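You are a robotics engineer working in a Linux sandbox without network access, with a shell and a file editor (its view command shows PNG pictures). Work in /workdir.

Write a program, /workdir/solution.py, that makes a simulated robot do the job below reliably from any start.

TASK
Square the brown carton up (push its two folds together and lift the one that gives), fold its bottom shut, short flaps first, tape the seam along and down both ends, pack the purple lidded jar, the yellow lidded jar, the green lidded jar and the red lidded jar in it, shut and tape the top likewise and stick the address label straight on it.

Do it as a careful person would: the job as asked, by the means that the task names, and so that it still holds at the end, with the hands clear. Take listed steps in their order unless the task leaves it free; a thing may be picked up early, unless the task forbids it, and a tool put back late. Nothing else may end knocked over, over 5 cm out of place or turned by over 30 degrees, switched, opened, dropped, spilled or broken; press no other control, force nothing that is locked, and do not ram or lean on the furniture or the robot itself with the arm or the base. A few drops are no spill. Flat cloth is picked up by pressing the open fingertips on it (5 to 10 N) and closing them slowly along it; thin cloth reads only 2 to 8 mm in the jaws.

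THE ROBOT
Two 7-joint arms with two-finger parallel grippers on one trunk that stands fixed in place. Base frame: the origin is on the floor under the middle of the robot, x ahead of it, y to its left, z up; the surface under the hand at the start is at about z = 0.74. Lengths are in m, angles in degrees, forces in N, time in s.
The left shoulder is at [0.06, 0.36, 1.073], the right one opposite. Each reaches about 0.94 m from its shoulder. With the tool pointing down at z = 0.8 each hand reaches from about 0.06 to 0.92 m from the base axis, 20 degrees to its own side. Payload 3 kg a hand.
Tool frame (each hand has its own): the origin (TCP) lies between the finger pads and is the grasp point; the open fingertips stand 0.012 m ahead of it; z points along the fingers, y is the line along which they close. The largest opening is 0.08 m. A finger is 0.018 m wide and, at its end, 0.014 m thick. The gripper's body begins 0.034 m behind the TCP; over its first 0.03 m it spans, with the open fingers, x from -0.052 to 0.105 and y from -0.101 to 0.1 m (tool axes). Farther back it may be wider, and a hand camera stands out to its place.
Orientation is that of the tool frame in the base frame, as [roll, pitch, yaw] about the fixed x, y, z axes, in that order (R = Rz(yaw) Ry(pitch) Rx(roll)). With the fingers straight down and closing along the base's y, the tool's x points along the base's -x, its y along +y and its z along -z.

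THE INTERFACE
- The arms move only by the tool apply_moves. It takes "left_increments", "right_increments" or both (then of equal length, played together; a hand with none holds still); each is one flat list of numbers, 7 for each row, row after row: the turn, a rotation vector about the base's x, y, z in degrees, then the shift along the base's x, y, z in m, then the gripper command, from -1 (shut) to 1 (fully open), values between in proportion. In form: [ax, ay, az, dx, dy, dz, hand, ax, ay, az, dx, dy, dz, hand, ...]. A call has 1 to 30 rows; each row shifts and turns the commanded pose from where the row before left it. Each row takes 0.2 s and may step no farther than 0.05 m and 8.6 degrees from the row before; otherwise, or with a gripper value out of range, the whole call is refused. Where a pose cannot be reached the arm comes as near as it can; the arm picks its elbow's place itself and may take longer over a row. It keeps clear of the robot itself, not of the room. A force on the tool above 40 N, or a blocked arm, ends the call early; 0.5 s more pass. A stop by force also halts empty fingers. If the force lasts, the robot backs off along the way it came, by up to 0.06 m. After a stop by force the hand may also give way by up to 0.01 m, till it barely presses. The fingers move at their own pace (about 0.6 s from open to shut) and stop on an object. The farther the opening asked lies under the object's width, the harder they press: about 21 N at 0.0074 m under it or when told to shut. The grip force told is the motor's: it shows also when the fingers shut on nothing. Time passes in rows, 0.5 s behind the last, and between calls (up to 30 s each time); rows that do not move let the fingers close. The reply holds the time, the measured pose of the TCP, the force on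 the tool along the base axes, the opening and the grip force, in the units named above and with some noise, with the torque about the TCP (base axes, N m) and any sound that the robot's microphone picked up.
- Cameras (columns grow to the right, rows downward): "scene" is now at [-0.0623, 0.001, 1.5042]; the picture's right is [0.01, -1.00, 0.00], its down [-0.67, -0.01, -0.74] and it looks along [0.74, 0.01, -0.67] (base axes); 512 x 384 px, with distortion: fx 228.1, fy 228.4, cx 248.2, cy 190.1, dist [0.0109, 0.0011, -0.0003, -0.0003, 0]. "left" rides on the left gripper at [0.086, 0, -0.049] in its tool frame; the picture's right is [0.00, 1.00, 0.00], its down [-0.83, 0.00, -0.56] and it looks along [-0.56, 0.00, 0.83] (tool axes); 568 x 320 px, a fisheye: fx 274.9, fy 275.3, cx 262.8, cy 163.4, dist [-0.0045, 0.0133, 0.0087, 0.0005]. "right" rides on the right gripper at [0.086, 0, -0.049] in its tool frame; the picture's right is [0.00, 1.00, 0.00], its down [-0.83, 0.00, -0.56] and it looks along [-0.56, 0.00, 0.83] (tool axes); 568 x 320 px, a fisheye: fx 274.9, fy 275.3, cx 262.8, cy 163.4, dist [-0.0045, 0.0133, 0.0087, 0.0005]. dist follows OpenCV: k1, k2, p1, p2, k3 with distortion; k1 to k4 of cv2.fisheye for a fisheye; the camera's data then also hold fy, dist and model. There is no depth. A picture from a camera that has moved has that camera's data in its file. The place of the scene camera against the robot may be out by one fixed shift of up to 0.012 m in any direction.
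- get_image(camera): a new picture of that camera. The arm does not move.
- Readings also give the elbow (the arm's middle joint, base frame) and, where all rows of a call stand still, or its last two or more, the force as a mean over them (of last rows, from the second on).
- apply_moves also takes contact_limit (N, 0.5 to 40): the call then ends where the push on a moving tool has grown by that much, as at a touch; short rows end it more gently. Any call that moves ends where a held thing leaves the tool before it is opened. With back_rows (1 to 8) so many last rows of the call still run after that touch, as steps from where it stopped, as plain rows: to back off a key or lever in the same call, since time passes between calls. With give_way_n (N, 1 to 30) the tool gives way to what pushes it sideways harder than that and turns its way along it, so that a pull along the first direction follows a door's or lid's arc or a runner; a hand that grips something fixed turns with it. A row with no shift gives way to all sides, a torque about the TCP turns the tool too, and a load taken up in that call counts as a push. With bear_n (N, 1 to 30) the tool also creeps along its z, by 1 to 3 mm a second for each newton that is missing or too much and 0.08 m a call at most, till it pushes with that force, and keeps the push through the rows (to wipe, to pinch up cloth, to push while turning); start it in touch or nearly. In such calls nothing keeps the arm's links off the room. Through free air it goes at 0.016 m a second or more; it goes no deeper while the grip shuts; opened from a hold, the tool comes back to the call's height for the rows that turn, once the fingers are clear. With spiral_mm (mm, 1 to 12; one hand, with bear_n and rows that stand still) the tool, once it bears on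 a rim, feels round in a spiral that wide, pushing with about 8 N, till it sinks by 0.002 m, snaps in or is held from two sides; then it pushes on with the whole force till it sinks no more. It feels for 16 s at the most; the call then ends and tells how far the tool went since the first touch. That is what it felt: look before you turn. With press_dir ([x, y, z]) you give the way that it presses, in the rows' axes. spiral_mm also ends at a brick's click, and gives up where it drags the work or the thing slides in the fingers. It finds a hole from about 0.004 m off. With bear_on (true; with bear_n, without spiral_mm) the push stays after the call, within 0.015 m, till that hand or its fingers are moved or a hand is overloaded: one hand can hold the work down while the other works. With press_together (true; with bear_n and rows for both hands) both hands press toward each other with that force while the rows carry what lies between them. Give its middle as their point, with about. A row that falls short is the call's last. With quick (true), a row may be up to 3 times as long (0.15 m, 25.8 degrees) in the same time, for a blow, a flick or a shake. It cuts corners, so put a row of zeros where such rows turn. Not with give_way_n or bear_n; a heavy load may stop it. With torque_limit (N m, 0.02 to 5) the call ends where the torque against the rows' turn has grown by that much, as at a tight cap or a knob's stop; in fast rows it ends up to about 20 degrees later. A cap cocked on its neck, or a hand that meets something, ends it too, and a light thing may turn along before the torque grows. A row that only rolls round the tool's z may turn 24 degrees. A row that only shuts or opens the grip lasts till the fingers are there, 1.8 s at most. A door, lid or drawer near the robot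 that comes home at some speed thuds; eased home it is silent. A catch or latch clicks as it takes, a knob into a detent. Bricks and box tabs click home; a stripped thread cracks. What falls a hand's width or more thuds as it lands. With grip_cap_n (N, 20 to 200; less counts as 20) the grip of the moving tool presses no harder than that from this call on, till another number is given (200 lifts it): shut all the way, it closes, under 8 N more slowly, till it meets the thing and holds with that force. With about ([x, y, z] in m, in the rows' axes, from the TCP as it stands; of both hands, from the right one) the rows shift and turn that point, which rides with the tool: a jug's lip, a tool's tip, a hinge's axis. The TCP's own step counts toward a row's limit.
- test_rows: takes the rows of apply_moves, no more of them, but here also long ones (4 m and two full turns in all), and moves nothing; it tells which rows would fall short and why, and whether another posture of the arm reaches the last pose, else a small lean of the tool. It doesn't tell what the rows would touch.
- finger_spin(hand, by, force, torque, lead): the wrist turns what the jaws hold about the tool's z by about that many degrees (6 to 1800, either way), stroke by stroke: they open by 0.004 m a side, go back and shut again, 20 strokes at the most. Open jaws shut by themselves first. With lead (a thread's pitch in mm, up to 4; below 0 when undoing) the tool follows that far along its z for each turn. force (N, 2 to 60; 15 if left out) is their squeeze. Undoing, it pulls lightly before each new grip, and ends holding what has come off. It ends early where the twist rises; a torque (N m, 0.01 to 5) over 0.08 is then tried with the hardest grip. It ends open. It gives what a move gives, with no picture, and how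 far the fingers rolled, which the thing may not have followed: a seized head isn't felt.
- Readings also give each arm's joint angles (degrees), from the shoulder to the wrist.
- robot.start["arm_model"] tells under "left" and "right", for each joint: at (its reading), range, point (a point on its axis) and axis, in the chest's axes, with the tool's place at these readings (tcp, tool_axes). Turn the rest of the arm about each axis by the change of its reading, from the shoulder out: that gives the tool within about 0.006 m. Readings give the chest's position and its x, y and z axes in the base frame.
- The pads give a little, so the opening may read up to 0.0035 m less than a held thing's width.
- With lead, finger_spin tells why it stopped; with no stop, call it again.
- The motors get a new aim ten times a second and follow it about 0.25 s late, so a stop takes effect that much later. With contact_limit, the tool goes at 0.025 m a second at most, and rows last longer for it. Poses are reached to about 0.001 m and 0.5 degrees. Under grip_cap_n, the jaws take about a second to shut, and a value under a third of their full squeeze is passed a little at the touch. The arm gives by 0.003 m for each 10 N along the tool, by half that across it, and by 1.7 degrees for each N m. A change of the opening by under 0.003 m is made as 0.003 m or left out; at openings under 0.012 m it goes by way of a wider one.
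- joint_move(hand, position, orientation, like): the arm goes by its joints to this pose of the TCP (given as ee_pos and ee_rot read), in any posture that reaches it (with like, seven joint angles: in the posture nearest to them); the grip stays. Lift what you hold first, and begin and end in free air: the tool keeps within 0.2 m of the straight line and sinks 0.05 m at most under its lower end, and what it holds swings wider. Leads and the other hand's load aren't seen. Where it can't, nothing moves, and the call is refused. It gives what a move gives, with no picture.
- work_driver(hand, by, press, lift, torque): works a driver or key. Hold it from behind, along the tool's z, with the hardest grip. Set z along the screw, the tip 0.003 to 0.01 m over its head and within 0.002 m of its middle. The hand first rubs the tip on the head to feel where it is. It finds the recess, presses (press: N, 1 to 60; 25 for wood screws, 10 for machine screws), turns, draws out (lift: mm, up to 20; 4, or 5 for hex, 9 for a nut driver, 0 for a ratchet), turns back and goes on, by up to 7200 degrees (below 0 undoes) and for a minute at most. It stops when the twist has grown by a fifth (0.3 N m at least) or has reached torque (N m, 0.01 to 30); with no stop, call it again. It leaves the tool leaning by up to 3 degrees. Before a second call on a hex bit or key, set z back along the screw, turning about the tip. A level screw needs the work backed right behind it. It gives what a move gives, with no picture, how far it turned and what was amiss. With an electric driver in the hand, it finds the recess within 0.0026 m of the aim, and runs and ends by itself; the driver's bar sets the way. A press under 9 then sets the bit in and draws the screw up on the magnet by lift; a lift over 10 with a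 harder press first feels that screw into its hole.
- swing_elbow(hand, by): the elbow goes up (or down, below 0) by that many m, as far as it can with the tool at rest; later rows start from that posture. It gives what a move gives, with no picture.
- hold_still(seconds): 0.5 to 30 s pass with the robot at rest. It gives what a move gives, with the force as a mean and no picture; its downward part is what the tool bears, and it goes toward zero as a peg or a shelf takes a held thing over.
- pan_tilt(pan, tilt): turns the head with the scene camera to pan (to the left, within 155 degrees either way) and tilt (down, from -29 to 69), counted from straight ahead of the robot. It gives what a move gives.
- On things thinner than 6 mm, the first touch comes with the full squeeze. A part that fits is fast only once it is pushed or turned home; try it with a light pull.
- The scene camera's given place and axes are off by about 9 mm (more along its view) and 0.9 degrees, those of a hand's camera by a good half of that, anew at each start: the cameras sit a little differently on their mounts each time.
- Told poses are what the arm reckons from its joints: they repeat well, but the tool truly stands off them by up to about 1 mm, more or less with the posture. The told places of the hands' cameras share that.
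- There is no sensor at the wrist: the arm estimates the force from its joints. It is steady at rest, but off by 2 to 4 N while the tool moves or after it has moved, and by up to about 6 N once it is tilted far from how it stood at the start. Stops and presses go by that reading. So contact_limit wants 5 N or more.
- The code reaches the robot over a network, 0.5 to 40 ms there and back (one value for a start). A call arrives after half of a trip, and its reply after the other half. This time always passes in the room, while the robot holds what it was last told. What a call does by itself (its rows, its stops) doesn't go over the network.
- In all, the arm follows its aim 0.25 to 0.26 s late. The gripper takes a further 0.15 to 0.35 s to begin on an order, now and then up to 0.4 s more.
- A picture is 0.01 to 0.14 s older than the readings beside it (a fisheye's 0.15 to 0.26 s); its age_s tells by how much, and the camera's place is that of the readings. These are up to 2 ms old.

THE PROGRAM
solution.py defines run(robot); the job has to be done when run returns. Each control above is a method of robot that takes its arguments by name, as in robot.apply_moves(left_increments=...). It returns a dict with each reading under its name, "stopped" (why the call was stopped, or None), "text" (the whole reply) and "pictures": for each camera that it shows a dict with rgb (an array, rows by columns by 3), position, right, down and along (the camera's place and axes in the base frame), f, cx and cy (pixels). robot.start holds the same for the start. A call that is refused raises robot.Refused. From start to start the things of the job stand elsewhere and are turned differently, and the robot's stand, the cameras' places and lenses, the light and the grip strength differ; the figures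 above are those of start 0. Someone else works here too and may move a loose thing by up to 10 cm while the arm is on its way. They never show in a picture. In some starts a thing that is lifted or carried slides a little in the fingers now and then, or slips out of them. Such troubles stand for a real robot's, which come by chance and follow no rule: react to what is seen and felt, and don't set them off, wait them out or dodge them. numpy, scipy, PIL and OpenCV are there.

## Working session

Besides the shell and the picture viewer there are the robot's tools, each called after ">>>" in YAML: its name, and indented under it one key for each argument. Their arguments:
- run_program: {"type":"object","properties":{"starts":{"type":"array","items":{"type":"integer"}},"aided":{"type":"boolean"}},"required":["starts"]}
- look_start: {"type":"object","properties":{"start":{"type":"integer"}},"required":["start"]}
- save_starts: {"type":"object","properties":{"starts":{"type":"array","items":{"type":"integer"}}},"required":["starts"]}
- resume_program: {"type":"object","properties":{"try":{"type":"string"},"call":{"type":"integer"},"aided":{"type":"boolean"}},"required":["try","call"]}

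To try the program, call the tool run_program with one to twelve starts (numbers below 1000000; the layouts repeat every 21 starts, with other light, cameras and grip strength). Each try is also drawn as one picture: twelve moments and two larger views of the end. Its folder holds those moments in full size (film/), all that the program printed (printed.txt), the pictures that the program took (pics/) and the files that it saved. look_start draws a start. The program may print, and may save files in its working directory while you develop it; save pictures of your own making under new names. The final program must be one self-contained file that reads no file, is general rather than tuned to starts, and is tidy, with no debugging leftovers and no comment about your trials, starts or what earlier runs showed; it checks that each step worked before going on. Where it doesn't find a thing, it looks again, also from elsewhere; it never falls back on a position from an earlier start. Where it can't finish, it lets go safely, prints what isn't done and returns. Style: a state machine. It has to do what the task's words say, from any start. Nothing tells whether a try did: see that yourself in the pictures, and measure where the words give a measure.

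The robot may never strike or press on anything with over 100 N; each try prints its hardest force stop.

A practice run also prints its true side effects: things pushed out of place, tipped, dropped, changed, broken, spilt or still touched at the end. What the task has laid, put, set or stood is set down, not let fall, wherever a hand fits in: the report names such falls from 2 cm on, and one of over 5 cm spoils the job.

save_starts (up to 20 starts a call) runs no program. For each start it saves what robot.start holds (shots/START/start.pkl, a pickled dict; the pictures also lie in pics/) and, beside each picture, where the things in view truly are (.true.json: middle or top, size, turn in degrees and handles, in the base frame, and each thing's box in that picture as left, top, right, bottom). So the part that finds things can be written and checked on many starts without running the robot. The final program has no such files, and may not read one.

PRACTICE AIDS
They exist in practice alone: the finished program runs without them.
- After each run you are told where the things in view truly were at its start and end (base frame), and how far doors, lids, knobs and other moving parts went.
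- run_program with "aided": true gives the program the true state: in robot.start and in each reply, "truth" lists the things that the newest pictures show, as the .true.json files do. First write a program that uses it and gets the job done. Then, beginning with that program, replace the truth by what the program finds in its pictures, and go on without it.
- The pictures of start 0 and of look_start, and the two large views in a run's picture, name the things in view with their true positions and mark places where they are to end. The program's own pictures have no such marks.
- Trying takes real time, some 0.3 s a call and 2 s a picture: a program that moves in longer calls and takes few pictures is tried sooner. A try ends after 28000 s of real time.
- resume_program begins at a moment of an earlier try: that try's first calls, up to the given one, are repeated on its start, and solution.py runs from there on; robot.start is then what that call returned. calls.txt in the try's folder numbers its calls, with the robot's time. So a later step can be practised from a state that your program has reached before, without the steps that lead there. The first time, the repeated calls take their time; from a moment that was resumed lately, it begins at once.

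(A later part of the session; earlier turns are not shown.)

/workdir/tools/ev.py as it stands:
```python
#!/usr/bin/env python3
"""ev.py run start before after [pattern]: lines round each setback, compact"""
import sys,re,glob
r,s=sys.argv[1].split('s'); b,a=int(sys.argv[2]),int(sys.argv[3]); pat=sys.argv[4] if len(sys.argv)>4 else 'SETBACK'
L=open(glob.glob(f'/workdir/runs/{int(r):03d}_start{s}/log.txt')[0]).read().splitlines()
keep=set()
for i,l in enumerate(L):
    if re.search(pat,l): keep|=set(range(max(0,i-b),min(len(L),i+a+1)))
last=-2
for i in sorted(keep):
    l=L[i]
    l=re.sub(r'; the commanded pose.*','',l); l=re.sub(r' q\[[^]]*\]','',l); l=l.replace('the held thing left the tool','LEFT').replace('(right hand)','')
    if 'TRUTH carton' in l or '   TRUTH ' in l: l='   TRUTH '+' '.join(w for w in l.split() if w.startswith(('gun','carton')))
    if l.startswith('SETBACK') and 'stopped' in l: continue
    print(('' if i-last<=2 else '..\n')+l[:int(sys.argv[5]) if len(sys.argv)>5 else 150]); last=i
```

```bash
cd /workdir && sed -n 470,760p src/c_job.py
```

```text
        self.press_down("right", 16, 0.03)
        berth.flaps, berth.shut, self.carton = carton.flaps, carton.shut, berth
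        arms.go(right=(level(berth.lid, arms.aim["right"][0][2]), leaning(-berth.u, 0)), step=0.01, turn=2)
        arms.go(right=(berth.at(0, 0, 0.06),), step=0.01)
        arms.go(right=(berth.at(-0.03, -0.09, 0.14),))
        return "take_stock"

    @staticmethod
    def tipped(place, yaw, pitch, clearance):
        """The tool's pose over `place` that has the gun nose down by `pitch` and so far above the table."""
        gun = rot(Z, yaw) @ rot(Y, pitch)
        return level(place, TABLE + clearance + (gun @ (GUN_HOLD - GUN_NOSE))[2]), gun @ GUN_TOOL

    def on_handle(self, gun):
        return self.tipped(gun.at(GUN_HOLD), gun.yaw, 0, 0)

    def nose_down(self, place, clearance):
        return self.tipped(place, self.carton.yaw - 90, 90, clearance)

    def tipping(self, place, yaw):
        """The path from lying to hanging, on which the gun stays close above the table."""
        return [self.tipped(place, between(yaw, self.carton.yaw - 90, share), 90 * share, 0.03)
                for share in np.linspace(0, 1, 9)]

    def check_seat(self):
        if not self.eyes.handle_seated(self.eyes.glance("right")):
            raise Setback("the tape gun has slid in the fingers")

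    def take_gun(self):
        arms, self.gun_astray = self.arms, self.gun_home is not None
        for _ in range(3):
            gun = self.scan("tape gun", self.eyes.gun, "right", GUN_VIEWS)
            hold, tool = self.on_handle(gun)
            arms.go(right=(hold - 0.14 * tool[:, 2], tool, opening(0.05)))
            gun = self.eyes.gun_again(self.eyes.shoot("right"), gun)
            if gun is None:
                continue
            hold, tool = self.on_handle(gun)
            arms.go(right=(hold - 0.05 * tool[:, 2], tool))
            if not arms.go(right=(hold,), step=0.015, contact_limit=10):
                raise Setback("the fingers have met something above the handle")
            self.gun_home, self.gun_astray, self.jut = self.gun_home or gun, True, 0.0
            self.grasp("tape gun", "right", HANDLE[1])
            arms.go(right=self.tipping(hold, gun.yaw))
            return "carry_gun"
        raise Setback("the tape gun does not lie ready")

    def carry_gun(self):
        """Takes the hanging gun, close above the table, round the carton's corner to its far wall."""
        arms, carton, beside, behind = self.arms, self.carton, -HALF_WIDTH - 0.04, AT_WALL + 0.047
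        for u, v, step in ((0.05, -0.16, 0.04), (0.08, beside, 0.025), (behind, beside, 0.02), (behind, 0, 0.02)):
            arms.go(right=self.nose_down(carton.at(u, v, 0), 0.03), step=step)
            self.check_seat()
        self.roll((AT_WALL + 0.012, -0.05, 5), step=0.03)
        return "tape_far_end"

    def roller_at(self, u, z, tilt, twist=0.0):
        """The tool's pose that has the gun's roller there on the seam, its handle tilted toward +u."""
        carton = self.carton
        gun = frame(-carton.v, -(Z * cosd(tilt) + carton.u * sind(tilt)))
        return carton.at(u, 0, z) + gun @ (GUN_HOLD - GUN_ROLLER - self.jut * X), gun @ GUN_TOOL @ rot(Z, twist)

    def roll(self, *places, step=0.005, turn=3):
        self.arms.go(right=[self.roller_at(*place) for place in places], step=step, turn=turn)

    def roll_on_lid(self, *places):
        """Rolls under a steady push; the hand's height then tells how far the gun has slid in the fingers."""
        arms, path = self.arms, [self.roller_at(u, ROLLER_RADIUS, tilt) for u, tilt in places]
        arms.bear_down("right", path, max(1.0, ROLLER_PUSH + GUN_WEIGHT + self.hanging), step=0.005, turn=3)
        rise = (arms.aim["right"][0] - path[-1][0])[2] / cosd(places[-1][1])
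        if self.jut + rise < -0.025:
            raise Setback("the lid is not under the roller")
        self.jut += rise

    def tape_far_end(self):
        """Starts the tape on the far wall; twisting the handle in the jaws is what presses the roller on."""
        arms = self.arms
        twist = max(6.0, 17 - 1.1 * (arms.reading["right_gripper_force"] - 21))
        for more in (0, 6):
            self.check_seat()
            self.roll((AT_WALL - 0.003, -0.05, 5), (AT_WALL - 0.003, -0.05, 5, twist + more))
            arms.sounds.clear()
            self.roll((AT_WALL - 0.003, -0.002, 5, twist + more + 7))
            if arms.heard("rip"):
                break
            self.roll((AT_WALL + 0.003, -0.002, 5), (AT_WALL + 0.003, -0.045, 5))
        else:
            raise Setback("the tape does not stick")
        self.roll((AT_WALL - 0.003, 0.016, 5), (AT_WALL - 0.005, 0.036, 5), step=0.012, turn=6)
        self.check_seat()
        self.roll((0.088, 0.036, 3), step=0.012)
        self.jut, self.hanging = 0.036 - ROLLER_RADIUS, arms.force("right")[2]
        return "tape_seam"

    def tape_seam(self):
        """Halfway, the tape holds the flaps, and the left hand goes aside to hold the carton by its rim."""
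        arms, carton = self.arms, self.carton
        carton.shut, carton.flaps = True, dict.fromkeys(FLAPS, 90.0)
        self.roll_on_lid(*[(0.088, 3)] * 12)
        self.roll_on_lid((0.02, 3))
        tool = leaning(carton.v, 40)
        rim = carton.at(0.02, 0.055, 0) - tool @ vec(FINGER_HALF, 0, TIP)
        arms.go(left=arms.shifted("left", 0.02 * Z), step=0.01)
        arms.go(left=[arms.shifted("left", 0.05 * Z), (carton.at(-0.1, 0.12, 0.08), rot(Z, -45) @ arms.aim["left"][1]),
                      (rim + 0.05 * Z + 0.04 * carton.v, tool, opening(0.05)), (rim + 0.008 * Z,)])
        self.press_down("left", 22, 0.035)
        self.roll_on_lid((-0.02, -4), (-0.055, -14))
        self.roll_on_lid((-0.082, -23))
        return "tape_near_end"

    def tape_near_end(self):
        """Rolls down the near wall, pressing till the jaws just give."""
        arms, carton = self.arms, self.carton
        depth, tilt = -0.008, -84
        self.roll((-0.094, 0.009, -28), (-0.106, 0.014, -42), (depth - AT_WALL, 0.008, -62),
                  (depth - AT_WALL, -0.008, tilt), step=0.028, turn=7)
        gap, rest = arms.gap("right"), arms.force("right") @ carton.u
        depth += 0.004
        for z in (-0.008, -0.019, -0.03, -0.041, -0.052):
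            self.roll((depth - AT_WALL, z, tilt))
            while depth < 0.02 and arms.gap("right") < gap + 0.001:
                push = rest - arms.force("right") @ carton.u
                if push > ROLLER_PUSH - 1:
                    break
                depth += 0.004 if push < 2 else 0.002
                self.roll((depth - AT_WALL, z, tilt))
        return "lay_gun"

    def lay_gun(self):
        """Draws the gun aside, which parts the tape, and rolls it onto its plate on the short way to its place."""
        arms, carton, home = self.arms, self.carton, self.gun_home
        hold, _ = self.on_handle(home)
        way = ((carton.at(-AT_WALL - 0.21, -0.165, 0), 0.108, carton.yaw + 12, 90),
               (vec(self.edge - 0.06, -0.3, 0), 0.09, home.yaw / 2, 60),
               (home.at(GUN_HOLD - 0.11 * X), 0.065, home.yaw, 20), (hold, 0.056, home.yaw, 0))
        arms.go(right=[self.roller_at(-AT_WALL - 0.015, -0.052, -84)]
                + [(level(place, TABLE + z), rot(Z, yaw) @ rot(X, roll) @ GUN_TOOL) for place, z, yaw, roll in way])
        self.set_down(hold)
        arms.go(left=arms.shifted("left", 0.02 * Z), right=(hold + 0.02 * Z,), step=0.01)
        arms.go(left=(carton.at(0, 0.16, 0.14), leaning(carton.v, 10)), right=(hold + 0.08 * Z,))
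        return "seize_gun"

    def return_gun(self):
        """Takes a gun that may hang from its handle's end back over the feeder, and turns the hand upright on it."""
        arms, carton, start = self.arms, self.carton, self.trail()[0] - 0.16 * X
        here = arms.aim["right"][0]
        u, v = carton.locate(here)
        if v > -0.2:
            aside, tool = self.nose_down(carton.at(max(u, -0.14), -0.2, 0), 0.19)
            arms.go(right=(level(aside, max(aside[2], here[2])), tool))
        arms.go(right=[self.nose_down(start, 0.19)] + [(start, tool) for _, tool in self.tipping(start, 0)[::-1]])
        return "trail_gun"

    def trail(self):
        return [level(self.gun_home.at(GUN_TAIL) + ahead * X, TABLE + z) for ahead, z in TRAIL]

    def trail_gun(self):
        """Lays down a gun that hangs from its handle's end: the hand backs away, and the nose stays behind."""
        arms, (*path, end), tool = self.arms, self.trail(), self.arms.aim["right"][1]
        arms.go(right=[(place, frame(between(tool[:, 2], -Z, upright), tool[:, 0]))
                       for place, upright in zip((*path, end + 0.02 * Z), (0, 0, 0, 0.5, 1, 1, 1))], step=0.02, turn=5)
        self.set_down(end)
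        self.withdraw()
        return "seize_gun"

    def at_home(self, gun):
        return gun is not None and gun.quarters == 0 and abs(gun.pitch) < 5 and gun.near(self.gun_home, 0.025, 10)

    def find_gun(self):
        """One look at its place may do; else both hands look all over the table. Also gives the label feeder's box."""
        views = self.scan("tape gun", list, "right", GUN_VIEWS[:1])
        gun = self.eyes.gun(views)
        if self.at_home(gun):
            return gun, []
        for spots in zip(*STRAY_VIEWS.values()):
            views += self.find("tape gun", list, {h: looking(*spot) for h, spot in zip(STRAY_VIEWS, spots)})
        gun = self.eyes.gun(views, fallen=True)
        if gun is None:
            raise Setback("the tape gun is not to be seen")
        labels = filter(None, (self.eyes.label([view], *LABEL_AREA, 0, 20) for view in views[::-2]))
        return gun, [(level(middle, TABLE) + 0.013 * heading(yaw), rot(Z, yaw), FEEDER_ROOM)
                     for middle, yaw in itertools.islice(labels, 1)]

    def plan_grasp(self, parts, boxes):
        """The handiest free grasp of the gun, and where the carton has to stand for it."""
        carton, outline = self.carton, self.gun.at(0 * X) + GunShape(False).outline[:, 0] @ self.gun.turn.T
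        berths = {None: (carton, 0.0)}
        for spot in BERTHS:
            berth = self.on_work_spot(carton.upright, spot)
            way = [Carton(place, berth.yaw, berth.upright) for place in np.linspace(carton.lid, berth.lid, 5)[1:]]
            berths[spot] = berth, 1.5 + BLOCKED / 8 * max(intrusion(outline, *place.room()) for place in way)
        plans = [(grasp.cost + effort + 1.5 * self.misses[grasp.part]
                  + BLOCKED * sum(intrusion(grasp.room, *box) for box in (berth.room(), *boxes)), grasp, berth)
                 for grasp in self.gun.grasps(parts) for berth, effort in berths.values()]
        cost, grasp, berth = min(plans, key=lambda plan: plan[0], default=(np.inf, None, None))
        note("plan", cost, grasp, berth)
        if cost > 15:
            raise Setback("no hand can get at the tape gun")
        return grasp, berth

    def seize_gun(self):
        """Takes the gun up, however it lies, unless it lies where it was found."""
        arms = self.arms
        gun, boxes = self.find_gun()
        self.gun = gun
        if self.at_home(gun):
            self.gun_astray = False
            return "take_stock"
        flip = gun.quarters == 2 and gun.near(self.gun_home, 0.05, 20)
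        parts = ["tail"] if flip else [part for part in GUN_PARTS if part != "roll" or gun.quarters % 2]
        self.gun_grasp, self.berth = grasp, berth = self.plan_grasp(parts, boxes)
        if berth is not self.carton:
            return "slide_carton"
        self.misses[grasp.part] += 1
        before = grasp.hold - 0.06 * grasp.tool[:, 2]
        above = level(between(before, SHOULDER["right"], 0.08), OVERHEAD)
        arms.go(right=self.turning(above, OVERHEAD, 90, grasp.yaw))
        arms.go(right=(None, grasp.tool, opening(grasp.gap)))
        arms.go(right=[(level(before, max(before[2], 0.95)),), (before,), (grasp.hold,)], contact_limit=10)
        self.grasp("stray gun", "right", grasp.width)
        self.misses.clear()
        return "flip_gun" if flip else "bring_gun"

    @staticmethod
    def turning(place, z, yaw, last_yaw, lean=0.0):
        return [(level(place, z), rot(Z, turn) @ rot(Y, -lean) @ DOWN) for turn in np.linspace(yaw, last_yaw, 4)]

    def bring_gun(self):
        """Lowers the gun onto its place; one that stood on edge is tilted there, so that it sinks onto its plate."""
        arms, home, grasp, quarters = self.arms, self.gun_home, self.gun_grasp, self.gun.quarters
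        (here, tool), place = arms.aim["right"], home.at(GUN_PARTS[grasp.part][0])
        height = 1.15 if here[1] > min(-0.27, self.carton.lid[1] - 0.15) else max(here[2], 0.93)
        if quarters % 2 == 0 and self.gun.near(home, 0.12, 25):     # near enough to be dragged
            height = here[2]
        drawn_in = between(here, SHOULDER["right"], 0.5 * (height - 0.9) * (height > 1))
        arms.go(right=[(level(here, min(height, max(here[2], 0.95))),), (level(drawn_in, height),)], step=0.03)
        turning = self.turning(place, height, grasp.yaw, min(home.yaw + grasp.reverse, 190),
                               GUN_DROOP * cosd(grasp.reverse))
        arms.go(right=turning)
        tool = rot(heading(home.yaw), -35 * quarters * (quarters % 2)) @ turning[-1][1]
        place = place + 0.02 * (quarters % 2) * Z
        arms.go(right=(level(place, min(height, place[2] + 0.11)), tool), step=0.02)
        self.set_down(place)
        self.withdraw()
        return "seize_gun"

    def flip_gun(self):
        """Raises a gun that lies on its roll till it hangs, and turns it about, to lay it down on its other side."""
        arms, (start, *path) = self.arms, self.trail()
        turning = self.turning(between(start, path[0], 0.8), start[2], self.gun.yaw, 166)
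        arms.go(right=[(place,) for place in path[-3::-1]] + turning, step=0.03)
        arms.go(right=[(None, rot(Y, 10) @ turning[-1][1]), (start, rot(Y, -42) @ turning[-1][1])], step=0.015, turn=5)
        return "trail_gun"

    def check_tape(self):
        """The tape has to lie along the whole seam and down both end walls."""
        arms, carton, eyes = self.arms, self.carton, self.eyes

        def over_end(hand, aside):
            end = -SIDE[hand]
            return carton.at(end * 0.135, SIDE[hand] * aside, 0.1), leaning(end * carton.u, of(hand, (10, -5)))

        shares = [eyes.taped(eyes.latest, carton, (carton.at(-0.09, 0, 0), carton.at(0.09, 0, 0)), Z)]
        arms.both(lambda h: [over_end(h, 0.13), over_end(h, 0.03)])
        views = eyes.shoot(*HANDS)
        arms.both(lambda h: over_end(h, 0.13))
        for end in (-1, 1):
            u = end * (HALF_LENGTH + CARD / 2)
            shares.append(eyes.taped(views, carton, (carton.at(u, 0, -0.008), carton.at(u, 0, -0.042)), end * carton.u))
        self.taped = min(shares) > 0.9
        if self.taped:
            return "take_stock"
        self.hover(*HANDS)
        return "hold_shut"

    # ---- turning over

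    def turn_over(self):
        """Clasps the long walls between both hands and rolls the carton onto its bottom."""
        arms, carton, goal = self.arms, self.carton, self.on_work_spot(upright=True)

        def clasp(height, place, roll, pitch, slack):
            """Both hands' poses; their fingertips grip only while they meet the wall nearly square."""
            across, poses = place.v, {}
            reach = HALF_WIDTH + CARD / 2 + TIP * cosd(pitch) + FINGER_HALF * abs(sind(pitch)) + slack
            for hand in HANDS:
                outward = SIDE[hand] * across
                tool = rot(across, roll) @ frame(-outward * cosd(pitch) - Z * sind(pitch), -Z)
                poses[hand] = (level(place.lid, height) + reach * outward, tool)
            return poses
```

```bash
cd /workdir && cat src/a_base.py
```

```text
"""Erects a flat carton, tapes its bottom, packs four jars, tapes its top and labels it."""
import collections
import contextlib
import functools
import itertools
import math

import cv2
import numpy as np
from scipy.optimize import least_squares
from scipy.spatial.transform import Rotation

# ---------------------------------------------------------------- geometry

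X, Y, Z = np.eye(3)
HANDS = ("left", "right")
SIDE = {"left": 1, "right": -1}
OPEN, SHUT = 1.0, -1.0

TABLE = 0.74            # height of the table top
TIP = 0.012             # the fingertips stand this far ahead of the TCP
FINGER_HALF = 0.009     # half the width of a finger
FINGER_THICK = 0.014
WRIST = 0.207           # from the TCP back to the wrist,
WRIST_OFFSET = 0.088    # which lies this far beside the tool's axis
ARM_REACH = 0.712       # from the shoulder to the wrist
UPRIGHT_REACH = 0.788   # from the shoulder to the TCP, with the fingers straight down
WRIST_TURNS = (-110, 200)       # how far the right hand can turn about the vertical against its arm
SHOULDER = {h: np.array([0.06, SIDE[h] * 0.36, 1.073]) for h in HANDS}


def vec(*values):
    return np.array(values, float)


def unit(v):
    return np.asarray(v, float) / np.linalg.norm(v)


def sind(angle):
    return math.sin(math.radians(angle))


def cosd(angle):
    return math.cos(math.radians(angle))


def rot(axis, angle):
    return Rotation.from_rotvec(unit(axis) * math.radians(angle)).as_matrix()


def heading(angle):
    return vec(cosd(angle), sind(angle), 0)


def level(point, z):
    return vec(point[0], point[1], z)


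def frame(z, x):
    """Tool orientation with the fingers along z and the camera toward x."""
    z = unit(z)
    x = unit(x - z * np.dot(x, z))
    return np.column_stack([x, np.cross(z, x), z])


def leaning(outward, lean):
    """Fingers down, with the hand leaning to the side that its camera is on."""
    return frame(-Z * cosd(lean) - outward * sind(lean), outward)


def between(a, b, share):
    return (1 - share) * np.asarray(a, float) + share * np.asarray(b, float)


def of(hand, value):
    """A hand's value out of a pair for left and right, or the one value that both share."""
    return value if np.isscalar(value) else value[HANDS.index(hand)]


def opening(gap):
    """The gripper command for a gap between the fingers."""
    return gap / 0.04 - 1


def lattice(corner, far_corner, pitch):
    """Points all through a box."""
    return vec(*itertools.product(*(np.linspace(a, b, 2 + int((b - a) / pitch)) for a, b in zip(corner, far_corner))))


def intrusion(points, middle, turn, half):
    """How deep the points reach into a box."""
    return max(0.0, (half - np.abs((points - middle) @ turn)).min(axis=1).max())


DOWN = frame(-Z, -X)
# The gripper's body and its camera in the tool's axes, with the room that they pass through on their way in.
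HAND_ROOM = np.concatenate([lattice((-0.032, -0.1, -0.2), (0.032, 0.1, -0.034), 0.035),
                            lattice((-0.052, -0.035, -0.2), (0.105, 0.035, -0.034), 0.035)])


class Setback(Exception):
    """A step did not have its effect."""


class FellShort(Setback):
    """A pose was out of the arm's reach."""


# ---------------------------------------------------------------- arms


class Arms:
    """Moves the hands through waypoints (position, orientation, grip); None keeps a value."""

    def __init__(self, robot):
        self.robot = robot
        self.reading = dict(robot.start)
        self.aim = {h: self.pose(h) for h in HANDS}
        self.grip = {h: float(np.clip(opening(self.gap(h)), SHUT, OPEN)) for h in HANDS}
        self.sounds = []

    def pose(self, hand):
        turn = Rotation.from_euler("xyz", self.reading[hand + "_ee_rot"], degrees=True)
        return vec(*self.reading[hand + "_ee_pos"]), turn.as_matrix()

    def force(self, hand):
        return vec(*self.reading[hand + "_wrist_force"])

    def gap(self, hand):
        return self.reading[hand + "_finger_gap"]

    def holds(self, hand, width):
        return self.grip[hand] == SHUT and -min(0.005, width / 2) < self.gap(hand) - width < 0.012

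    def call(self, control, **arguments):
        try:
            reply = getattr(self.robot, control)(**arguments)
        except self.robot.Refused as refusal:
            raise Setback(str(refusal)) from refusal
        self.reading.update(reply)
        self.sounds += [line for line in reply["text"].splitlines() if line.startswith("heard")]
        return reply

    def heard(self, sound):
        return any(sound in line for line in self.sounds)

    def wait(self, seconds):
        self.call("hold_still", seconds=seconds)

    def go(self, left=None, right=None, step=0.04, turn=7.0, **options):
        """Returns True if the hands got through, False if a contact stopped them."""
        paths = {h: [w] if isinstance(w, tuple) else w for h, w in zip(HANDS, (left, right)) if w}
        rows, ends = self._rows(paths, step, turn)
        count = len(next(iter(rows.values())))
        for first in range(0, count, 30):
            part = {h + "_increments": np.ravel(rows[h][first:first + 30]).tolist() for h in rows}
            reply = self.call("apply_moves", **part, **options)
            short = [h for h in rows for line in reply["text"].splitlines()
                     if line.startswith(h) and "reach" in line]
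            for h in rows:
                self.grip[h] = rows[h][min(first + 30, count) - 1][6]
            if reply["stopped"] or short:
                for h in rows:
                    self.aim[h] = self.pose(h)
                if reply["stopped"] and "contact_limit" in options and "left the tool" not in reply["stopped"]:
                    return False
                if reply["stopped"]:
                    raise Setback(reply["stopped"])
                raise FellShort(f"the {short[0]} hand fell short of its aim")
        for h in rows:
            self.aim[h] = ends[h][:2]
        return True

    def _rows(self, paths, step, turn):
        rows = {h: [] for h in paths}
        now = {h: (*self.aim[h], self.grip[h]) for h in paths}
        for i in range(max(map(len, paths.values()))):
            legs, count = {}, 1
            for h, path in paths.items():
                given = (path[i] if i < len(path) else ()) + (None,) * 3
                goal = tuple(old if new is None else new for old, new in zip(now[h], given))
                shift = goal[0] - now[h][0]
                spin = Rotation.from_matrix(goal[1] @ now[h][1].T).as_rotvec(degrees=True)
                count = max(count, math.ceil(np.linalg.norm(shift) / step - 1e-6),
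                            math.ceil(np.linalg.norm(spin) / turn - 1e-6))
                legs[h], now[h] = (spin, shift), goal
            for h, (spin, shift) in legs.items():
                rows[h] += [[*(spin / count), *(shift / count), float(now[h][2])]] * count
        return rows, now

    def move(self, hand, path, **options):
        return self.go(**{hand: path}, **options)

    def both(self, path_of, **options):
        return self.go(**{h: path_of(h) for h in HANDS}, **options)

    def shifted(self, hand, by):
        return (self.aim[hand][0] + by,)

    def bear_down(self, hand, path, force, **options):
        """Follows the path at whatever height keeps up the push."""
        self.move(hand, path, bear_n=force, press_dir=[0, 0, -1], **options)
        position, tool = self.aim[hand]
        self.aim[hand] = (level(position, self.pose(hand)[0][2]), tool)

    def realign(self, hand):
        """A free hand rests on its aim; where the reckoned aim has drifted off, the reading replaces it."""
        position, tool = self.pose(hand)[0], self.aim[hand][1]
        if np.linalg.norm(position - self.aim[hand][0]) > 0.002:
            self.aim[hand] = (position, tool)

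    def set_grip(self, hand, grip):
        self.move(hand, [(None, None, grip)] * 4)

    def swing(self, hand, position, orientation, like):
        """Goes by the joints, into the posture nearest to `like`."""
        angles = Rotation.from_matrix(orientation).as_euler("xyz", degrees=True)
        reply = self.call("joint_move", hand=hand, position=position.tolist(),
                          orientation=angles.tolist(), like=list(like))
        self.aim[hand] = self.pose(hand) if reply["stopped"] else (position, orientation)
        if reply["stopped"]:
            raise Setback(reply["stopped"])


# ---------------------------------------------------------------- the things

CARD = 0.0036           # thickness of the board
HALF_LENGTH = 0.0968    # from the carton's middle to a short flap's hinge
HALF_WIDTH = 0.0718     # from the carton's middle to a long flap's hinge
WALL = 0.101
FLAP = 0.07
FLAPS = ("left", "right", "near", "far")
SPLAYED, FOLDED = -40, 25     # flaps that rest beyond these angles count as bent out or in
LONG_FLAP = {"left": "left", "right": "right"}      # the flaps that each hand works
SHORT_FLAP = {"left": "near", "right": "far"}


class Flat:
    """The carton on its side; the middle of its lowest long wall is at `middle`."""

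    def __init__(self, middle, yaw, angle=2.0):
        self.middle, self.yaw, self.angle = level(middle, 0), yaw, angle
        self.turn = rot(Z, yaw)

    def at(self, x, y, z):
        """x runs along the tube from the bottom flaps to the top flaps, y toward the left fold."""
        return self.middle + self.turn @ vec(x, y, z)


class Carton:
    """The standing carton: u runs along its seam, away from the robot, and v to the left of it."""

    def __init__(self, middle, yaw, upright, skew=0.0, flaps=None, shut=False):
        self.yaw, self.upright, self.skew, self.shut = yaw, upright, skew, shut
        self.lid = level(middle, TABLE + WALL + CARD + (0 if upright else 0.0687))
        self.u, self.v = heading(yaw), heading(yaw + 90)
        self.flaps = flaps or dict.fromkeys(FLAPS, 0.0)

    def at(self, u, v, z):
        """A point measured from the middle of the shut upper face."""
        return self.lid + u * self.u + v * self.v + z * Z

    def locate(self, point):
        return (point - self.lid) @ self.u, (point - self.lid) @ self.v

    def contains(self, point):
        return all(np.abs(self.locate(point)) < (HALF_LENGTH, HALF_WIDTH))

    def room(self):
        """The box that holds the carton while its flaps are folded in."""
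        size = vec(HALF_LENGTH + 0.009, HALF_WIDTH + 0.009, self.lid[2] + 0.035 - TABLE)
        return level(self.lid, TABLE), rot(Z, self.yaw), size

    def hinge(self, flap):
        """The middle of an upper flap's hinge, and the way outward from its wall."""
        outward = {"left": self.v, "right": -self.v, "far": self.u, "near": -self.u}[flap]
        if flap in ("left", "right"):
            return self.lid + HALF_WIDTH * outward - CARD / 2 * Z, outward
        return self.lid + HALF_LENGTH * outward - 1.5 * CARD * Z, outward

    def on_flap(self, flap, angle, radius, face, lean, clear=0.0):
        """Fingertip on the outer (+1) or inner (-1) face of a flap; angles count inward from upright."""
        hinge, outward = self.hinge(flap)
        along = cosd(angle) * Z - sind(angle) * outward
        normal = cosd(angle) * outward + sind(angle) * Z
        tool = leaning(outward, lean)
        return hinge + radius * along + face * (0.011 + clear) * normal - 0.003 * tool[:, 2], tool

    def at_rim(self, flap, angle, lap, lean):
        """The finger's side against the free edge of a splayed flap, its tip `lap` below that edge."""
        hinge, outward = self.hinge(flap)
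        tool = leaning(outward, lean)
        rim = hinge + FLAP * (cosd(angle) * Z - sind(angle) * outward)
        return rim + (FINGER_HALF + 0.0015) * tool[:, 0] + (lap - TIP) * tool[:, 2], tool


class Gun:
    """The tape gun, placed by its handle's middle; x runs to its nose, and z is up while it lies on its plate."""

    def __init__(self, handle, yaw, pitch=0.0, roll=0.0):
        self.handle, self.pitch, self.roll = handle, pitch, roll
        self.yaw = (yaw + 145) % 360 - 145      # counted the way round that the wrist can follow
        self.turn = rot(Z, yaw) @ rot(Y, pitch) @ rot(X, roll)
        self.quarters = (round(roll / 90) + 1) % 4 - 1      # 0: on its plate, 2: on its roll, else on edge

    def at(self, point):
        return self.handle + self.turn @ point

    def near(self, other, distance, angle):
        return (np.linalg.norm(self.at(GUN_HOLD) - other.at(GUN_HOLD)) < distance
                and abs(self.yaw - other.yaw) < angle)

    def grasps(self, parts):
        """The right hand's ways to take the gun by these parts; the closing jaws turn it square to themselves."""
        head = self.at(vec(0.117, 0.028, -0.002)), self.turn, vec(0.063, 0.055, 0.028)
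        for part, reverse, skew, tilt, lean in itertools.product(parts, (0, 180), range(-40, 41, 10),
                                                                 range(-30, 31, 10), range(-64, 65, 8)):
            point, cost = GUN_PARTS[part]
            width, depth = (ROLL_WIDTH, 0.036) if part == "roll" else (HANDLE[1 + self.quarters % 2], 0.0)
            span = (width / cosd(tilt) + 2 * FINGER_HALF * sind(abs(skew))) / cosd(skew) + 0.03 * sind(abs(tilt))
            tool = rot(Z, self.yaw + skew) @ rot(X, (self.roll + 45) % 90 - 45 + tilt) @ rot(Y, lean) @ DOWN
            hold, tool = self.at(point) - depth * tool[:, 2], tool @ rot(Z, reverse)
            arm = hold - WRIST * tool[:, 2] - SHOULDER["right"]
            reach = math.hypot(np.linalg.norm(arm @ tool[:, :2]) - WRIST_OFFSET, arm @ tool[:, 2])
            bearing = math.degrees(math.atan2(arm[1], arm[0]))
            twist = (self.yaw + skew + reverse - bearing - WRIST_TURNS[0]) % 360 + WRIST_TURNS[0]
            if span < 0.063 and reach < ARM_REACH and twist < WRIST_TURNS[1]:
                gap = min(0.08, span + 0.024)
                fingers = lattice(-np.ones(3), np.ones(3), 3) * (FINGER_HALF, gap / 2 + FINGER_THICK, TIP)
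                room = np.concatenate([HAND_ROOM, fingers]) @ tool.T + hold
                cost += abs(skew) / 20 + abs(tilt) / 15 + abs(lean - max(0, self.pitch) + 16) / 40 + reverse / 360
                cost += BLOCKED * max(0.0, TABLE + 0.003 - room[:, 2].min(), 0 if depth else intrusion(room, *head))
                yield Grasp(part, width, gap, hold, tool, bearing + twist, reverse, room, cost)


Grasp = collections.namedtuple("Grasp", "part width gap hold tool yaw reverse room cost")
BLOCKED = 400           # the cost of a grasp for each metre by which something is in its way

GUN_HOLD = vec(0.043, 0, -0.003)       # points of the tape gun
GUN_TAIL = vec(-0.043, 0, 0)
GUN_ROLL = vec(0.1265, 0.028, 0)
GUN_ROLLER = vec(0.232, -0.033, 0)
GUN_NOSE = vec(0.2445, -0.033, -0.029)
GUN_PLATE = vec(*[(x, y, -0.028) for x, y in ((0.054, 0.039), (0.159, 0.039), (0.239, -0.032), (0.234, -0.041),
                                              (0.157, -0.027), (0.054, -0.017), (0.054, 0.039))])
# Where a fallen gun may be taken, and at what cost: the farther from its middle, the more it sags.
GUN_PARTS = {"neck": (0.035 * X, 0.0), "waist": (0.012 * X, 0.2), "hip": (-0.015 * X, 0.6), "tail": (GUN_TAIL, 1.0),
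             "roll": (GUN_ROLL, 1.0)}
ROLL_RADIUS, ROLL_WIDTH, ROLLER_RADIUS = 0.054, 0.052, 0.0125
HANDLE = vec(0.12, 0.022, 0.034)
GUN_WEIGHT = 3.7
LID_RADIUS, JAR_HEIGHT = 0.025, 0.064
BOARD_TOP, FEEDER_TOP = TABLE + 0.01, TABLE + 0.075
JARS = ("purple", "yellow", "green", "red")
LABEL_LENGTH, LABEL_WIDTH = 0.114, 0.076
```

```bash
cd /workdir && grep -n "splay_long" runs/092_start14/log.txt | head -20; python3 tools/ev.py 92s14 14 4 "Setback in splay_long" 220 | head -60
```

```text
75:== splay_long (after call 85)
78:SETBACK splay_long stopped in row 3 (right hand): the force on the tool passed its limit at 40 N (the readings are from after the stop); the commanded pose is now the measured one
91:== splay_long (after call 100)
```

```bash
cd /workdir && sed -n 58,104p runs/092_start14/log.txt | cut -c1-260; sed -n 760,962p src/c_job.py
```

```text
69 t138 crease:1243 |L [508,-14,742] F[3.6,-1.7,3.5] g3.2 T[-0.32,0.72,0.21] |R [592,-37,836] F[0.7,-2.2,1.0] g0.0
70 t140 crease:1244 |R [591,-160,858] F[-0.1,0.1,-0.1] g0.0
71 t144 find:1099 |R [572,-160,1048] F[0.6,-1.1,-0.7] g79.7
   FLAT [614,0] yaw -0.1 angle 89 score [[0.42]] ERR [0.4,-0.5,-0.1]
== upend (after call 73)
74 t148 upend:1256 |R [549,-441,998] F[0.2,0.1,1.3] g79.7
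75 t149 grasp:1066 |L [508,-14,742] F[2.7,-2.8,2.3] g3.2 T[-0.29,0.63,0.09]
76 t150 grasp:1070 |L [508,-14,772] F[2.6,-3.6,1.5] g3.2
77 t155 upend:1258 |L [567,-15,1009] F[0.0,0.5,-0.7] g3.2
== stand_carton (after call 77)
78 t158 stand_carton:1266 |L [655,-96,1010] F[-0.2,0.0,-1.3] g3.2
79 t159 stand_carton:1267 |L [655,-96,986] F[0.8,0.2,-0.8] g3.2
80 t161 set_down:1075 |L [655,-96,970] F[-0.8,-0.4,0.6] g3.2
81 t162 set_down:1077 |L [655,-96,970] F[-0.8,-0.2,0.9] g29.3
== take_stock (after call 81)
82 t166 find:1099 |L [636,69,1053] F[-0.6,-0.3,0.1] g79.9 |R [616,-110,1052] F[0.0,-1.4,-0.2] g79.7
   CARTON [653,-26] yaw -6.6 skew -5.3 [3,0,-1,-2] score [[0.45]] ERR [-0.4,0.6,-0.7]
== splay_long (after call 85)
86 t171 over_flaps:1290 |L [660,28,1024] F[0.3,0.0,0.3] g0.0 |R [647,-82,1022] F[-0.2,-1.0,0.1] g0.0
87 t173 over_flaps:1291 |L [661,28,971] F[-0.8,0.1,0.0] g0.0 |R [648,-82,970] F[-0.9,-0.2,0.8] g0.0 STOP stopped in row 3 (right hand): the force on the tool passed its limit at 40 N (the readings are from after the stop); the commanded pose is now the measure
SETBACK splay_long stopped in row 3 (right hand): the force on the tool passed its limit at 40 N (the readings are from after the stop); the commanded pose is now the measured one
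   TRUTH carton[639,-98,861]y-6t90 purple[762,290,782]y-98t0 yellow[762,200,782]y-80t0 green[848,290,782]y-85t0 red[848,200,782]y-102t0 label[850,-278,815]y-96t0
== recover (after call 90)
91 t174 recover:1018 |L [661,28,971] F[-0.7,0.1,-0.1] g0.0 |R [648,-82,970] F[-0.7,-0.5,0.6] g0.0
92 t176 withdraw:1035 |L [661,28,971] F[-0.9,0.1,-0.4] g12.1 |R [648,-82,970] F[-0.7,-0.5,0.6] g12.1
93 t178 withdraw:1041 |L [662,42,1050] F[-0.3,-1.0,-2.0] g12.1
94 t179 withdraw:1041 |R [646,-96,1050] F[-0.4,0.8,-0.1] g12.1
95 t182 withdraw:1043 |L [519,300,1050] F[0.0,0.6,-0.8] g12.1
96 t185 withdraw:1043 |R [520,-300,1049] F[0.1,-0.6,0.1] g12.1
== take_stock (after call 96)
   RECOVERED
97 t188 find:1099 |L [634,66,1054] F[-0.7,0.3,-0.3] g79.9 |R [612,-112,1054] F[-0.1,-1.7,1.8] g79.6
   CARTON [653,-27] yaw -6.7 skew -5.3 [1,0,-1,-2] score [[0.43]] ERR [-0.3,0.7,-0.5]
== splay_long (after call 100)
101 t193 over_flaps:1290 |L [659,28,1024] F[-1.2,-0.5,-0.6] g0.0 |R [646,-83,1024] F[-0.1,-0.2,1.6] g0.0
102 t194 over_flaps:1291 |L [660,28,969] F[-0.2,-0.5,0.5] g0.0 |R [645,-83,969] F[-0.8,0.4,1.5] g0.0
103 t196 press_flaps:1276 |L [662,49,968] F[-1.9,-6.8,1.9] g0.0 |R [643,-104,969] F[-1.1,5.1,2.2] g0.0
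104 t197 press_flaps:1276 |L [665,72,961] F[-1.4,-4.5,5.8] g0.0 |R [641,-126,962] F[0.5,3.6,5.1] g0.0
105 t198 press_flaps:1276 |L [666,86,945] F[-0.6,-5.7,3.3] g0.0 |R [639,-141,945] F[0.5,4.1,3.4] g0.0
106 t199 press_flaps:1276 |L [667,95,928] F[-0.5,-4.2,4.8] g0.0 |R [638,-148,928] F[0.0,2.8,4.5] g0.0
107 t200 press_flaps:1276 |L [668,95,928] F[0.1,-3.8,4.4] g0.0 |R [638,-149,928] F[0.0,2.2,4.4] g0.0
108 t208 bend_out:1300 |L [668,95,927] F[0.3,-3.7,4.1] g0.0 |R [638,-149,927] F[0.1,1.8,3.9] g0.0
109 t210 press_flaps:1276 |L [665,74,959] F[0.2,-0.6,-0.8] g0.0 |R [641,-127,959] F[0.1,-0.7,0.0] g0.0
== take_stock (after call 109)
110 t212 find:1099 |L [634,66,1053] F[-0.4,0.4,-0.2] g79.6 |R [612,-113,1053] F[0.1,0.2,0.6] g79.9
   CARTON [652,-29] yaw -7.4 skew -4.1 [-52,-52,-1,-3] score [[0.48]] ERR [-0.6,-0.2,0.1]
== fold_short (after call 113)

        def through(*stages, **options):
            arms.both(lambda h: [clasp(*stage)[h] for stage in stages], **options)

        low, high, squeeze = 0.846, 0.93, -0.006
        rest = TABLE + carton.lid[2] - low + 0.003
        for hand in HANDS:
            arms.move(hand, (carton.at(-0.03, SIDE[hand] * 0.2, 0.14), leaning(-carton.u, 0), OPEN))
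            arms.swing(hand, *clasp(0.97, carton, 0, 30, 0.08)[hand], CLASP_POSTURE[hand])
        through((high, carton, 0, 20, 0.03), (low, carton, 0, 11, 0.012))
        through((low, carton, 0, 11, squeeze), step=0.004)
        through((low + 0.02, carton, 0, 11, squeeze), step=0.006)
        through((high, goal, 0, 8, squeeze), step=0.015, turn=3)
        through(*[(high, goal, roll, 8 - 16 * roll / 180, squeeze) for roll in range(5, 181, 5)], turn=5.1)
        through((rest + 0.015, goal, 180, -11, squeeze), step=0.015)
        through((rest, goal, 180, -11, squeeze), step=0.004)
        through((rest, goal, 180, -11, 0.01), step=0.004)
        through((rest + 0.03, goal, 180, -30, 0.03), (rest + 0.16, goal, 180, -35, 0.1))
        self.carton, self.taped = goal, False
        for hand in HANDS:
            arms.swing(hand, goal.at(-0.03, SIDE[hand] * 0.2, 0.17), leaning(-goal.u, 0), PLAIN_POSTURE[hand])
        return "take_stock"

    # ---- packing

    def unpacked(self):
        return [colour for colour in JARS if colour not in self.packed]

    def find_jar(self, colour, finder):
        return self.scan(f"{colour} jar", lambda views: finder(views, colour, *JAR_AREA), "left", JAR_VIEWS)

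    @staticmethod
    def on_lid(lid):
        """The hand tips forward where the jar is too far for it upright."""
        away = level(lid - SHOULDER["left"], 0)
        tip = math.degrees(math.asin(np.clip((np.linalg.norm(away) - UPRIGHT_REACH) / WRIST, 0, 0.6)))
        return lid + (TIP - JAR_PINCH) * Z, leaning(-unit(away), tip)

    def take_jar(self):
        arms, (colour, *others) = self.arms, self.unpacked()
        arms.go(right=RIGHT_ASIDE)
        try:
            lid = self.find_jar(colour, self.eyes.jar)
        except Setback:
            return "raise_jar"
        neighbours = [self.eyes.jar(self.eyes.latest, other, *JAR_AREA) for other in others]
        for _ in range(3):
            hold, tool = self.on_lid(lid)
            arms.go(left=(hold + 0.06 * Z, tool, opening(0.068)))
            lid = self.eyes.jar(self.eyes.shoot("left"), colour, lid, 0.12)
            if lid is None:
                return "raise_jar"
            if np.linalg.norm(self.on_lid(lid)[0] - hold) < 0.012:
                break
        hold, tool = self.on_lid(lid)
        arms.go(left=(hold + 0.025 * Z, tool), step=0.015)
        if not arms.go(left=(hold,), step=0.005, contact_limit=8):
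            raise Setback("the fingers have met something above the lid")
        self.jar_foot = tool.T @ (lid - JAR_HEIGHT * Z - hold)
        self.grasp(f"{colour} jar", "left", 2 * LID_RADIUS)
        self.carry_jar(hold, neighbours)
        return "put_jar"

    def packing_pose(self, u, v, foot):
        """The tool's pose that has the held jar's foot there; the camera keeps off the flap next to the jar's place."""
        tool = leaning(-np.sign(JAR_PLACES[self.unpacked()[0]][1]) * self.carton.v, 0)
        return level(self.carton.at(u, v, 0), foot) - tool @ self.jar_foot, tool

    def carry_jar(self, hold, neighbours):
        """Brings the jar up to the carton's side; it stays low unless another jar is in its way."""
        goal = self.packing_pose(-0.02, 0.27, TABLE + 0.025)
        way = np.linspace(hold, goal[0], 20)
        if any(lid is None or np.linalg.norm((way - lid)[:, :2], axis=1).min() < 2 * LID_RADIUS + 0.012
               for lid in neighbours):
            self.arms.go(left=(hold + (JAR_HEIGHT + 0.025) * Z,), step=0.025)
            goal = self.packing_pose(-0.02, 0.27, BOARD_TOP + JAR_HEIGHT + 0.015)
        self.arms.go(left=goal, step=0.025)

    def put_jar(self):
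        arms, carton, (u, v) = self.arms, self.carton, JAR_PLACES[self.unpacked()[0]]
        over_flap = carton.lid[2] + FLAP * cosd(carton.flaps["left"]) + 0.016
        place, _ = self.packing_pose(u, v, TABLE + 2 * CARD)
        arms.go(left=[self.packing_pose(*point) for point in
                      ((u, 0.21, over_flap), (u, 0.09, over_flap), (u, v, carton.lid[2] + 0.016))])
        arms.go(left=(place + 0.04 * Z,), step=0.015)
        if not arms.go(left=(place + 0.016 * Z,), step=0.005, contact_limit=12):
            raise Setback("the jar has met something on its way into the carton")
        self.set_down(place)
        arms.go(left=(place + 0.05 * Z,), step=0.01)
        arms.go(left=[(level(place, 0.96),), (carton.at(-0.03, 0.06, 0.14), DOWN)])
        return "take_stock"

    def raise_jar(self):
        """Takes a jar that lies on its side by its lid."""
        arms, colour = self.arms, self.unpacked()[0]

        def on_jar(middle, yaw):
            turn = np.clip((yaw + 215) % 360 - 215, -200, 130)      # the closing jaws turn the jar by the rest
            return self.turning(middle - LID_HOLD * heading(yaw), middle[2] + 0.001, 0, turn, LID_LEAN)

        middle, yaw = self.find_jar(colour, self.eyes.fallen_jar)
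        path = on_jar(middle, yaw)
        arms.go(left=[(place + 0.22 * Z, tool) for place, tool in path] + [(path[-1][0] + 0.12 * Z,)])
        seen = self.eyes.fallen_jar(self.eyes.shoot("left"), colour, middle, 0.08)
        if seen is None:
            raise Setback(f"the {colour} jar is no longer where it lay")
        hold, tool = on_jar(*seen)[-1]
        arms.go(left=(hold + 0.06 * Z, tool))
        if not arms.go(left=(hold,), step=0.005, contact_limit=8):
            raise Setback("the fingers have met something beside the fallen jar")
        self.grasp("fallen jar", "left", 2 * LID_RADIUS)
        return "stand_jar"

    def stand_jar(self):
        """Stands the jar in front of the board, with the hand coming in from the side."""
        arms, place = self.arms, vec(self.edge + 0.065, 0.22, TABLE + JAR_HEIGHT / 2 + LID_HOLD)
        tool = frame(heading(-70) * cosd(LID_LEAN) - Z * sind(LID_LEAN), Z)
        arms.go(left=(level(arms.aim["left"][0], 0.92),), step=0.025)
        arms.swing("left", level(place, 0.92), tool, JAR_POSTURE)
        arms.go(left=(place + 0.015 * Z,), step=0.015)
        self.set_down(place)
        arms.go(left=[(place - 0.05 * tool[:, 2], tool, OPEN), (level(place - 0.05 * tool[:, 2], 0.95),)], step=0.015)
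        arms.swing("left", vec(0.6, 0.25, 1.0), DOWN, PLAIN_POSTURE["left"])
        return "take_jar"

    # ---- labelling

    def fetch_label(self):
        """Pinches the label's overhanging end and peels it off the feeder."""
        arms = self.arms
        middle, yaw = self.scan("label", lambda views: self.eyes.label(views, *LABEL_AREA, 0, 40), "right", LABEL_VIEWS)
        ahead = heading(yaw)
        tool = frame(ahead * cosd(42) - Z * sind(42), -heading(yaw + 90))

        def tips(x, z):
            return middle + (x + LABEL_PINCH - LABEL_LENGTH / 2) * ahead + z * Z - TIP * tool[:, 2], tool

        arms.go(left=(self.carton.at(0, 0.2, 0.14),), right=(vec(0.6, -0.33, 1.0), rot(Z, 90) @ DOWN, opening(0.03)))
        arms.swing("right", *tips(-0.06, 0.13), LABEL_POSTURE)
        arms.go(right=tips(-0.04, 0.07))
        seen = self.eyes.label(self.eyes.shoot("right"), middle, 0.012, yaw, 4)
        if seen is None:
            raise Setback("the label is no longer where it was")
        middle = seen[0]
        arms.go(right=tips(-0.035, 0), step=0.02)
        arms.go(right=tips(0, 0), step=0.008)
        arms.set_grip("right", opening(0.016))
        arms.go(right=[tips(0.002, 0.01), tips(0.006, 0.02)], step=0.005)
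        arms.set_grip("right", SHUT)
        arms.go(right=[tips(*place) for place in ((0.01, 0.04), (0.015, 0.07), (0, 0.11), (-0.03, 0.15))], step=0.008)
        if arms.gap("right") < 0.0001:
            raise Setback("the label is not between the fingers")
        return "lay_label"

    def lay_label(self):
        """Touches the hanging end down and rolls the label onto the lid; the left hand keeps it there."""
        arms, carton = self.arms, self.carton
        tool = frame(carton.u * cosd(35) - Z * sind(35), -carton.v)
        end = LABEL_PLACE[0] + LABEL_LENGTH / 2

        def tips(back, z):
            return carton.at(end - back, LABEL_PLACE[1], z) - TIP * tool[:, 2], tool

        arms.go(right=tips(0.068, 0.13))
        arms.go(right=[tips(*place) for place in ((0.068, 0.07), (0.082, 0.05), (0.092, 0.03), (0.0965, 0.017))],
                step=0.004)
        press = rot(carton.u, -12) @ frame(-Z, carton.u)
        arms.go(left=[(carton.at(0.06, 0.14, 0.08), press, SHUT), (carton.at(end, LABEL_PLACE[1], 0.05),),
                      (carton.at(end - 0.013, LABEL_PLACE[1], 0.018),)])
        self.press_down("left", 8, 0.015)
        arms.set_grip("right", opening(0.014))
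        arms.go(right=[tips(0.105, 0.019), tips(0.12, 0.02), tips(0.15, 0.03)], step=0.003)
        arms.go(left=arms.shifted("left", 0.05 * Z), right=tips(0.2, 0.12))
        arms.go(left=[(carton.at(0.03, 0.14, 0.12),), (carton.at(-0.03, 0.2, 0.14), leaning(carton.v, 5), OPEN)])
        return "smooth_label"

    def smooth_label(self):
        arms, carton = self.arms, self.carton
        tool = leaning(-carton.u, 0)
        arms.swing("right", carton.at(-0.06, -0.05, 0.14), tool, PLAIN_POSTURE["right"])
        for gap in (0.004, 0.042):
            path = []
            for u in LABEL_PLACE[0] + np.linspace(1, -1, 7) * (LABEL_LENGTH / 2 - 0.008):
                path += [(carton.at(u, LABEL_PLACE[1], z), tool, opening(gap)) for z in (0.018, 0.005, 0.005, 0.018)]
            arms.go(right=(carton.at(0, LABEL_PLACE[1], 0.04), tool, opening(gap)))
            arms.go(right=path, step=0.005)
        return "check_label"

    def check_label(self):
        carton = self.hover(*HANDS)
        seen = self.eyes.label(self.eyes.latest, carton.at(*LABEL_PLACE, 0), 0.04, carton.yaw, 40)
        if seen is None:
            raise Setback("the label is not on the lid")
        self.labelled = abs(seen[1] - carton.yaw) < 5
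        return "stand_clear" if self.labelled else "give_up"

    def stand_clear(self):
        self.arms.both(lambda h: (vec(0.5, SIDE[h] * 0.3, OVERHEAD), DOWN, OPEN))
        return "done"


def run(robot):
    Job(robot).work()
```

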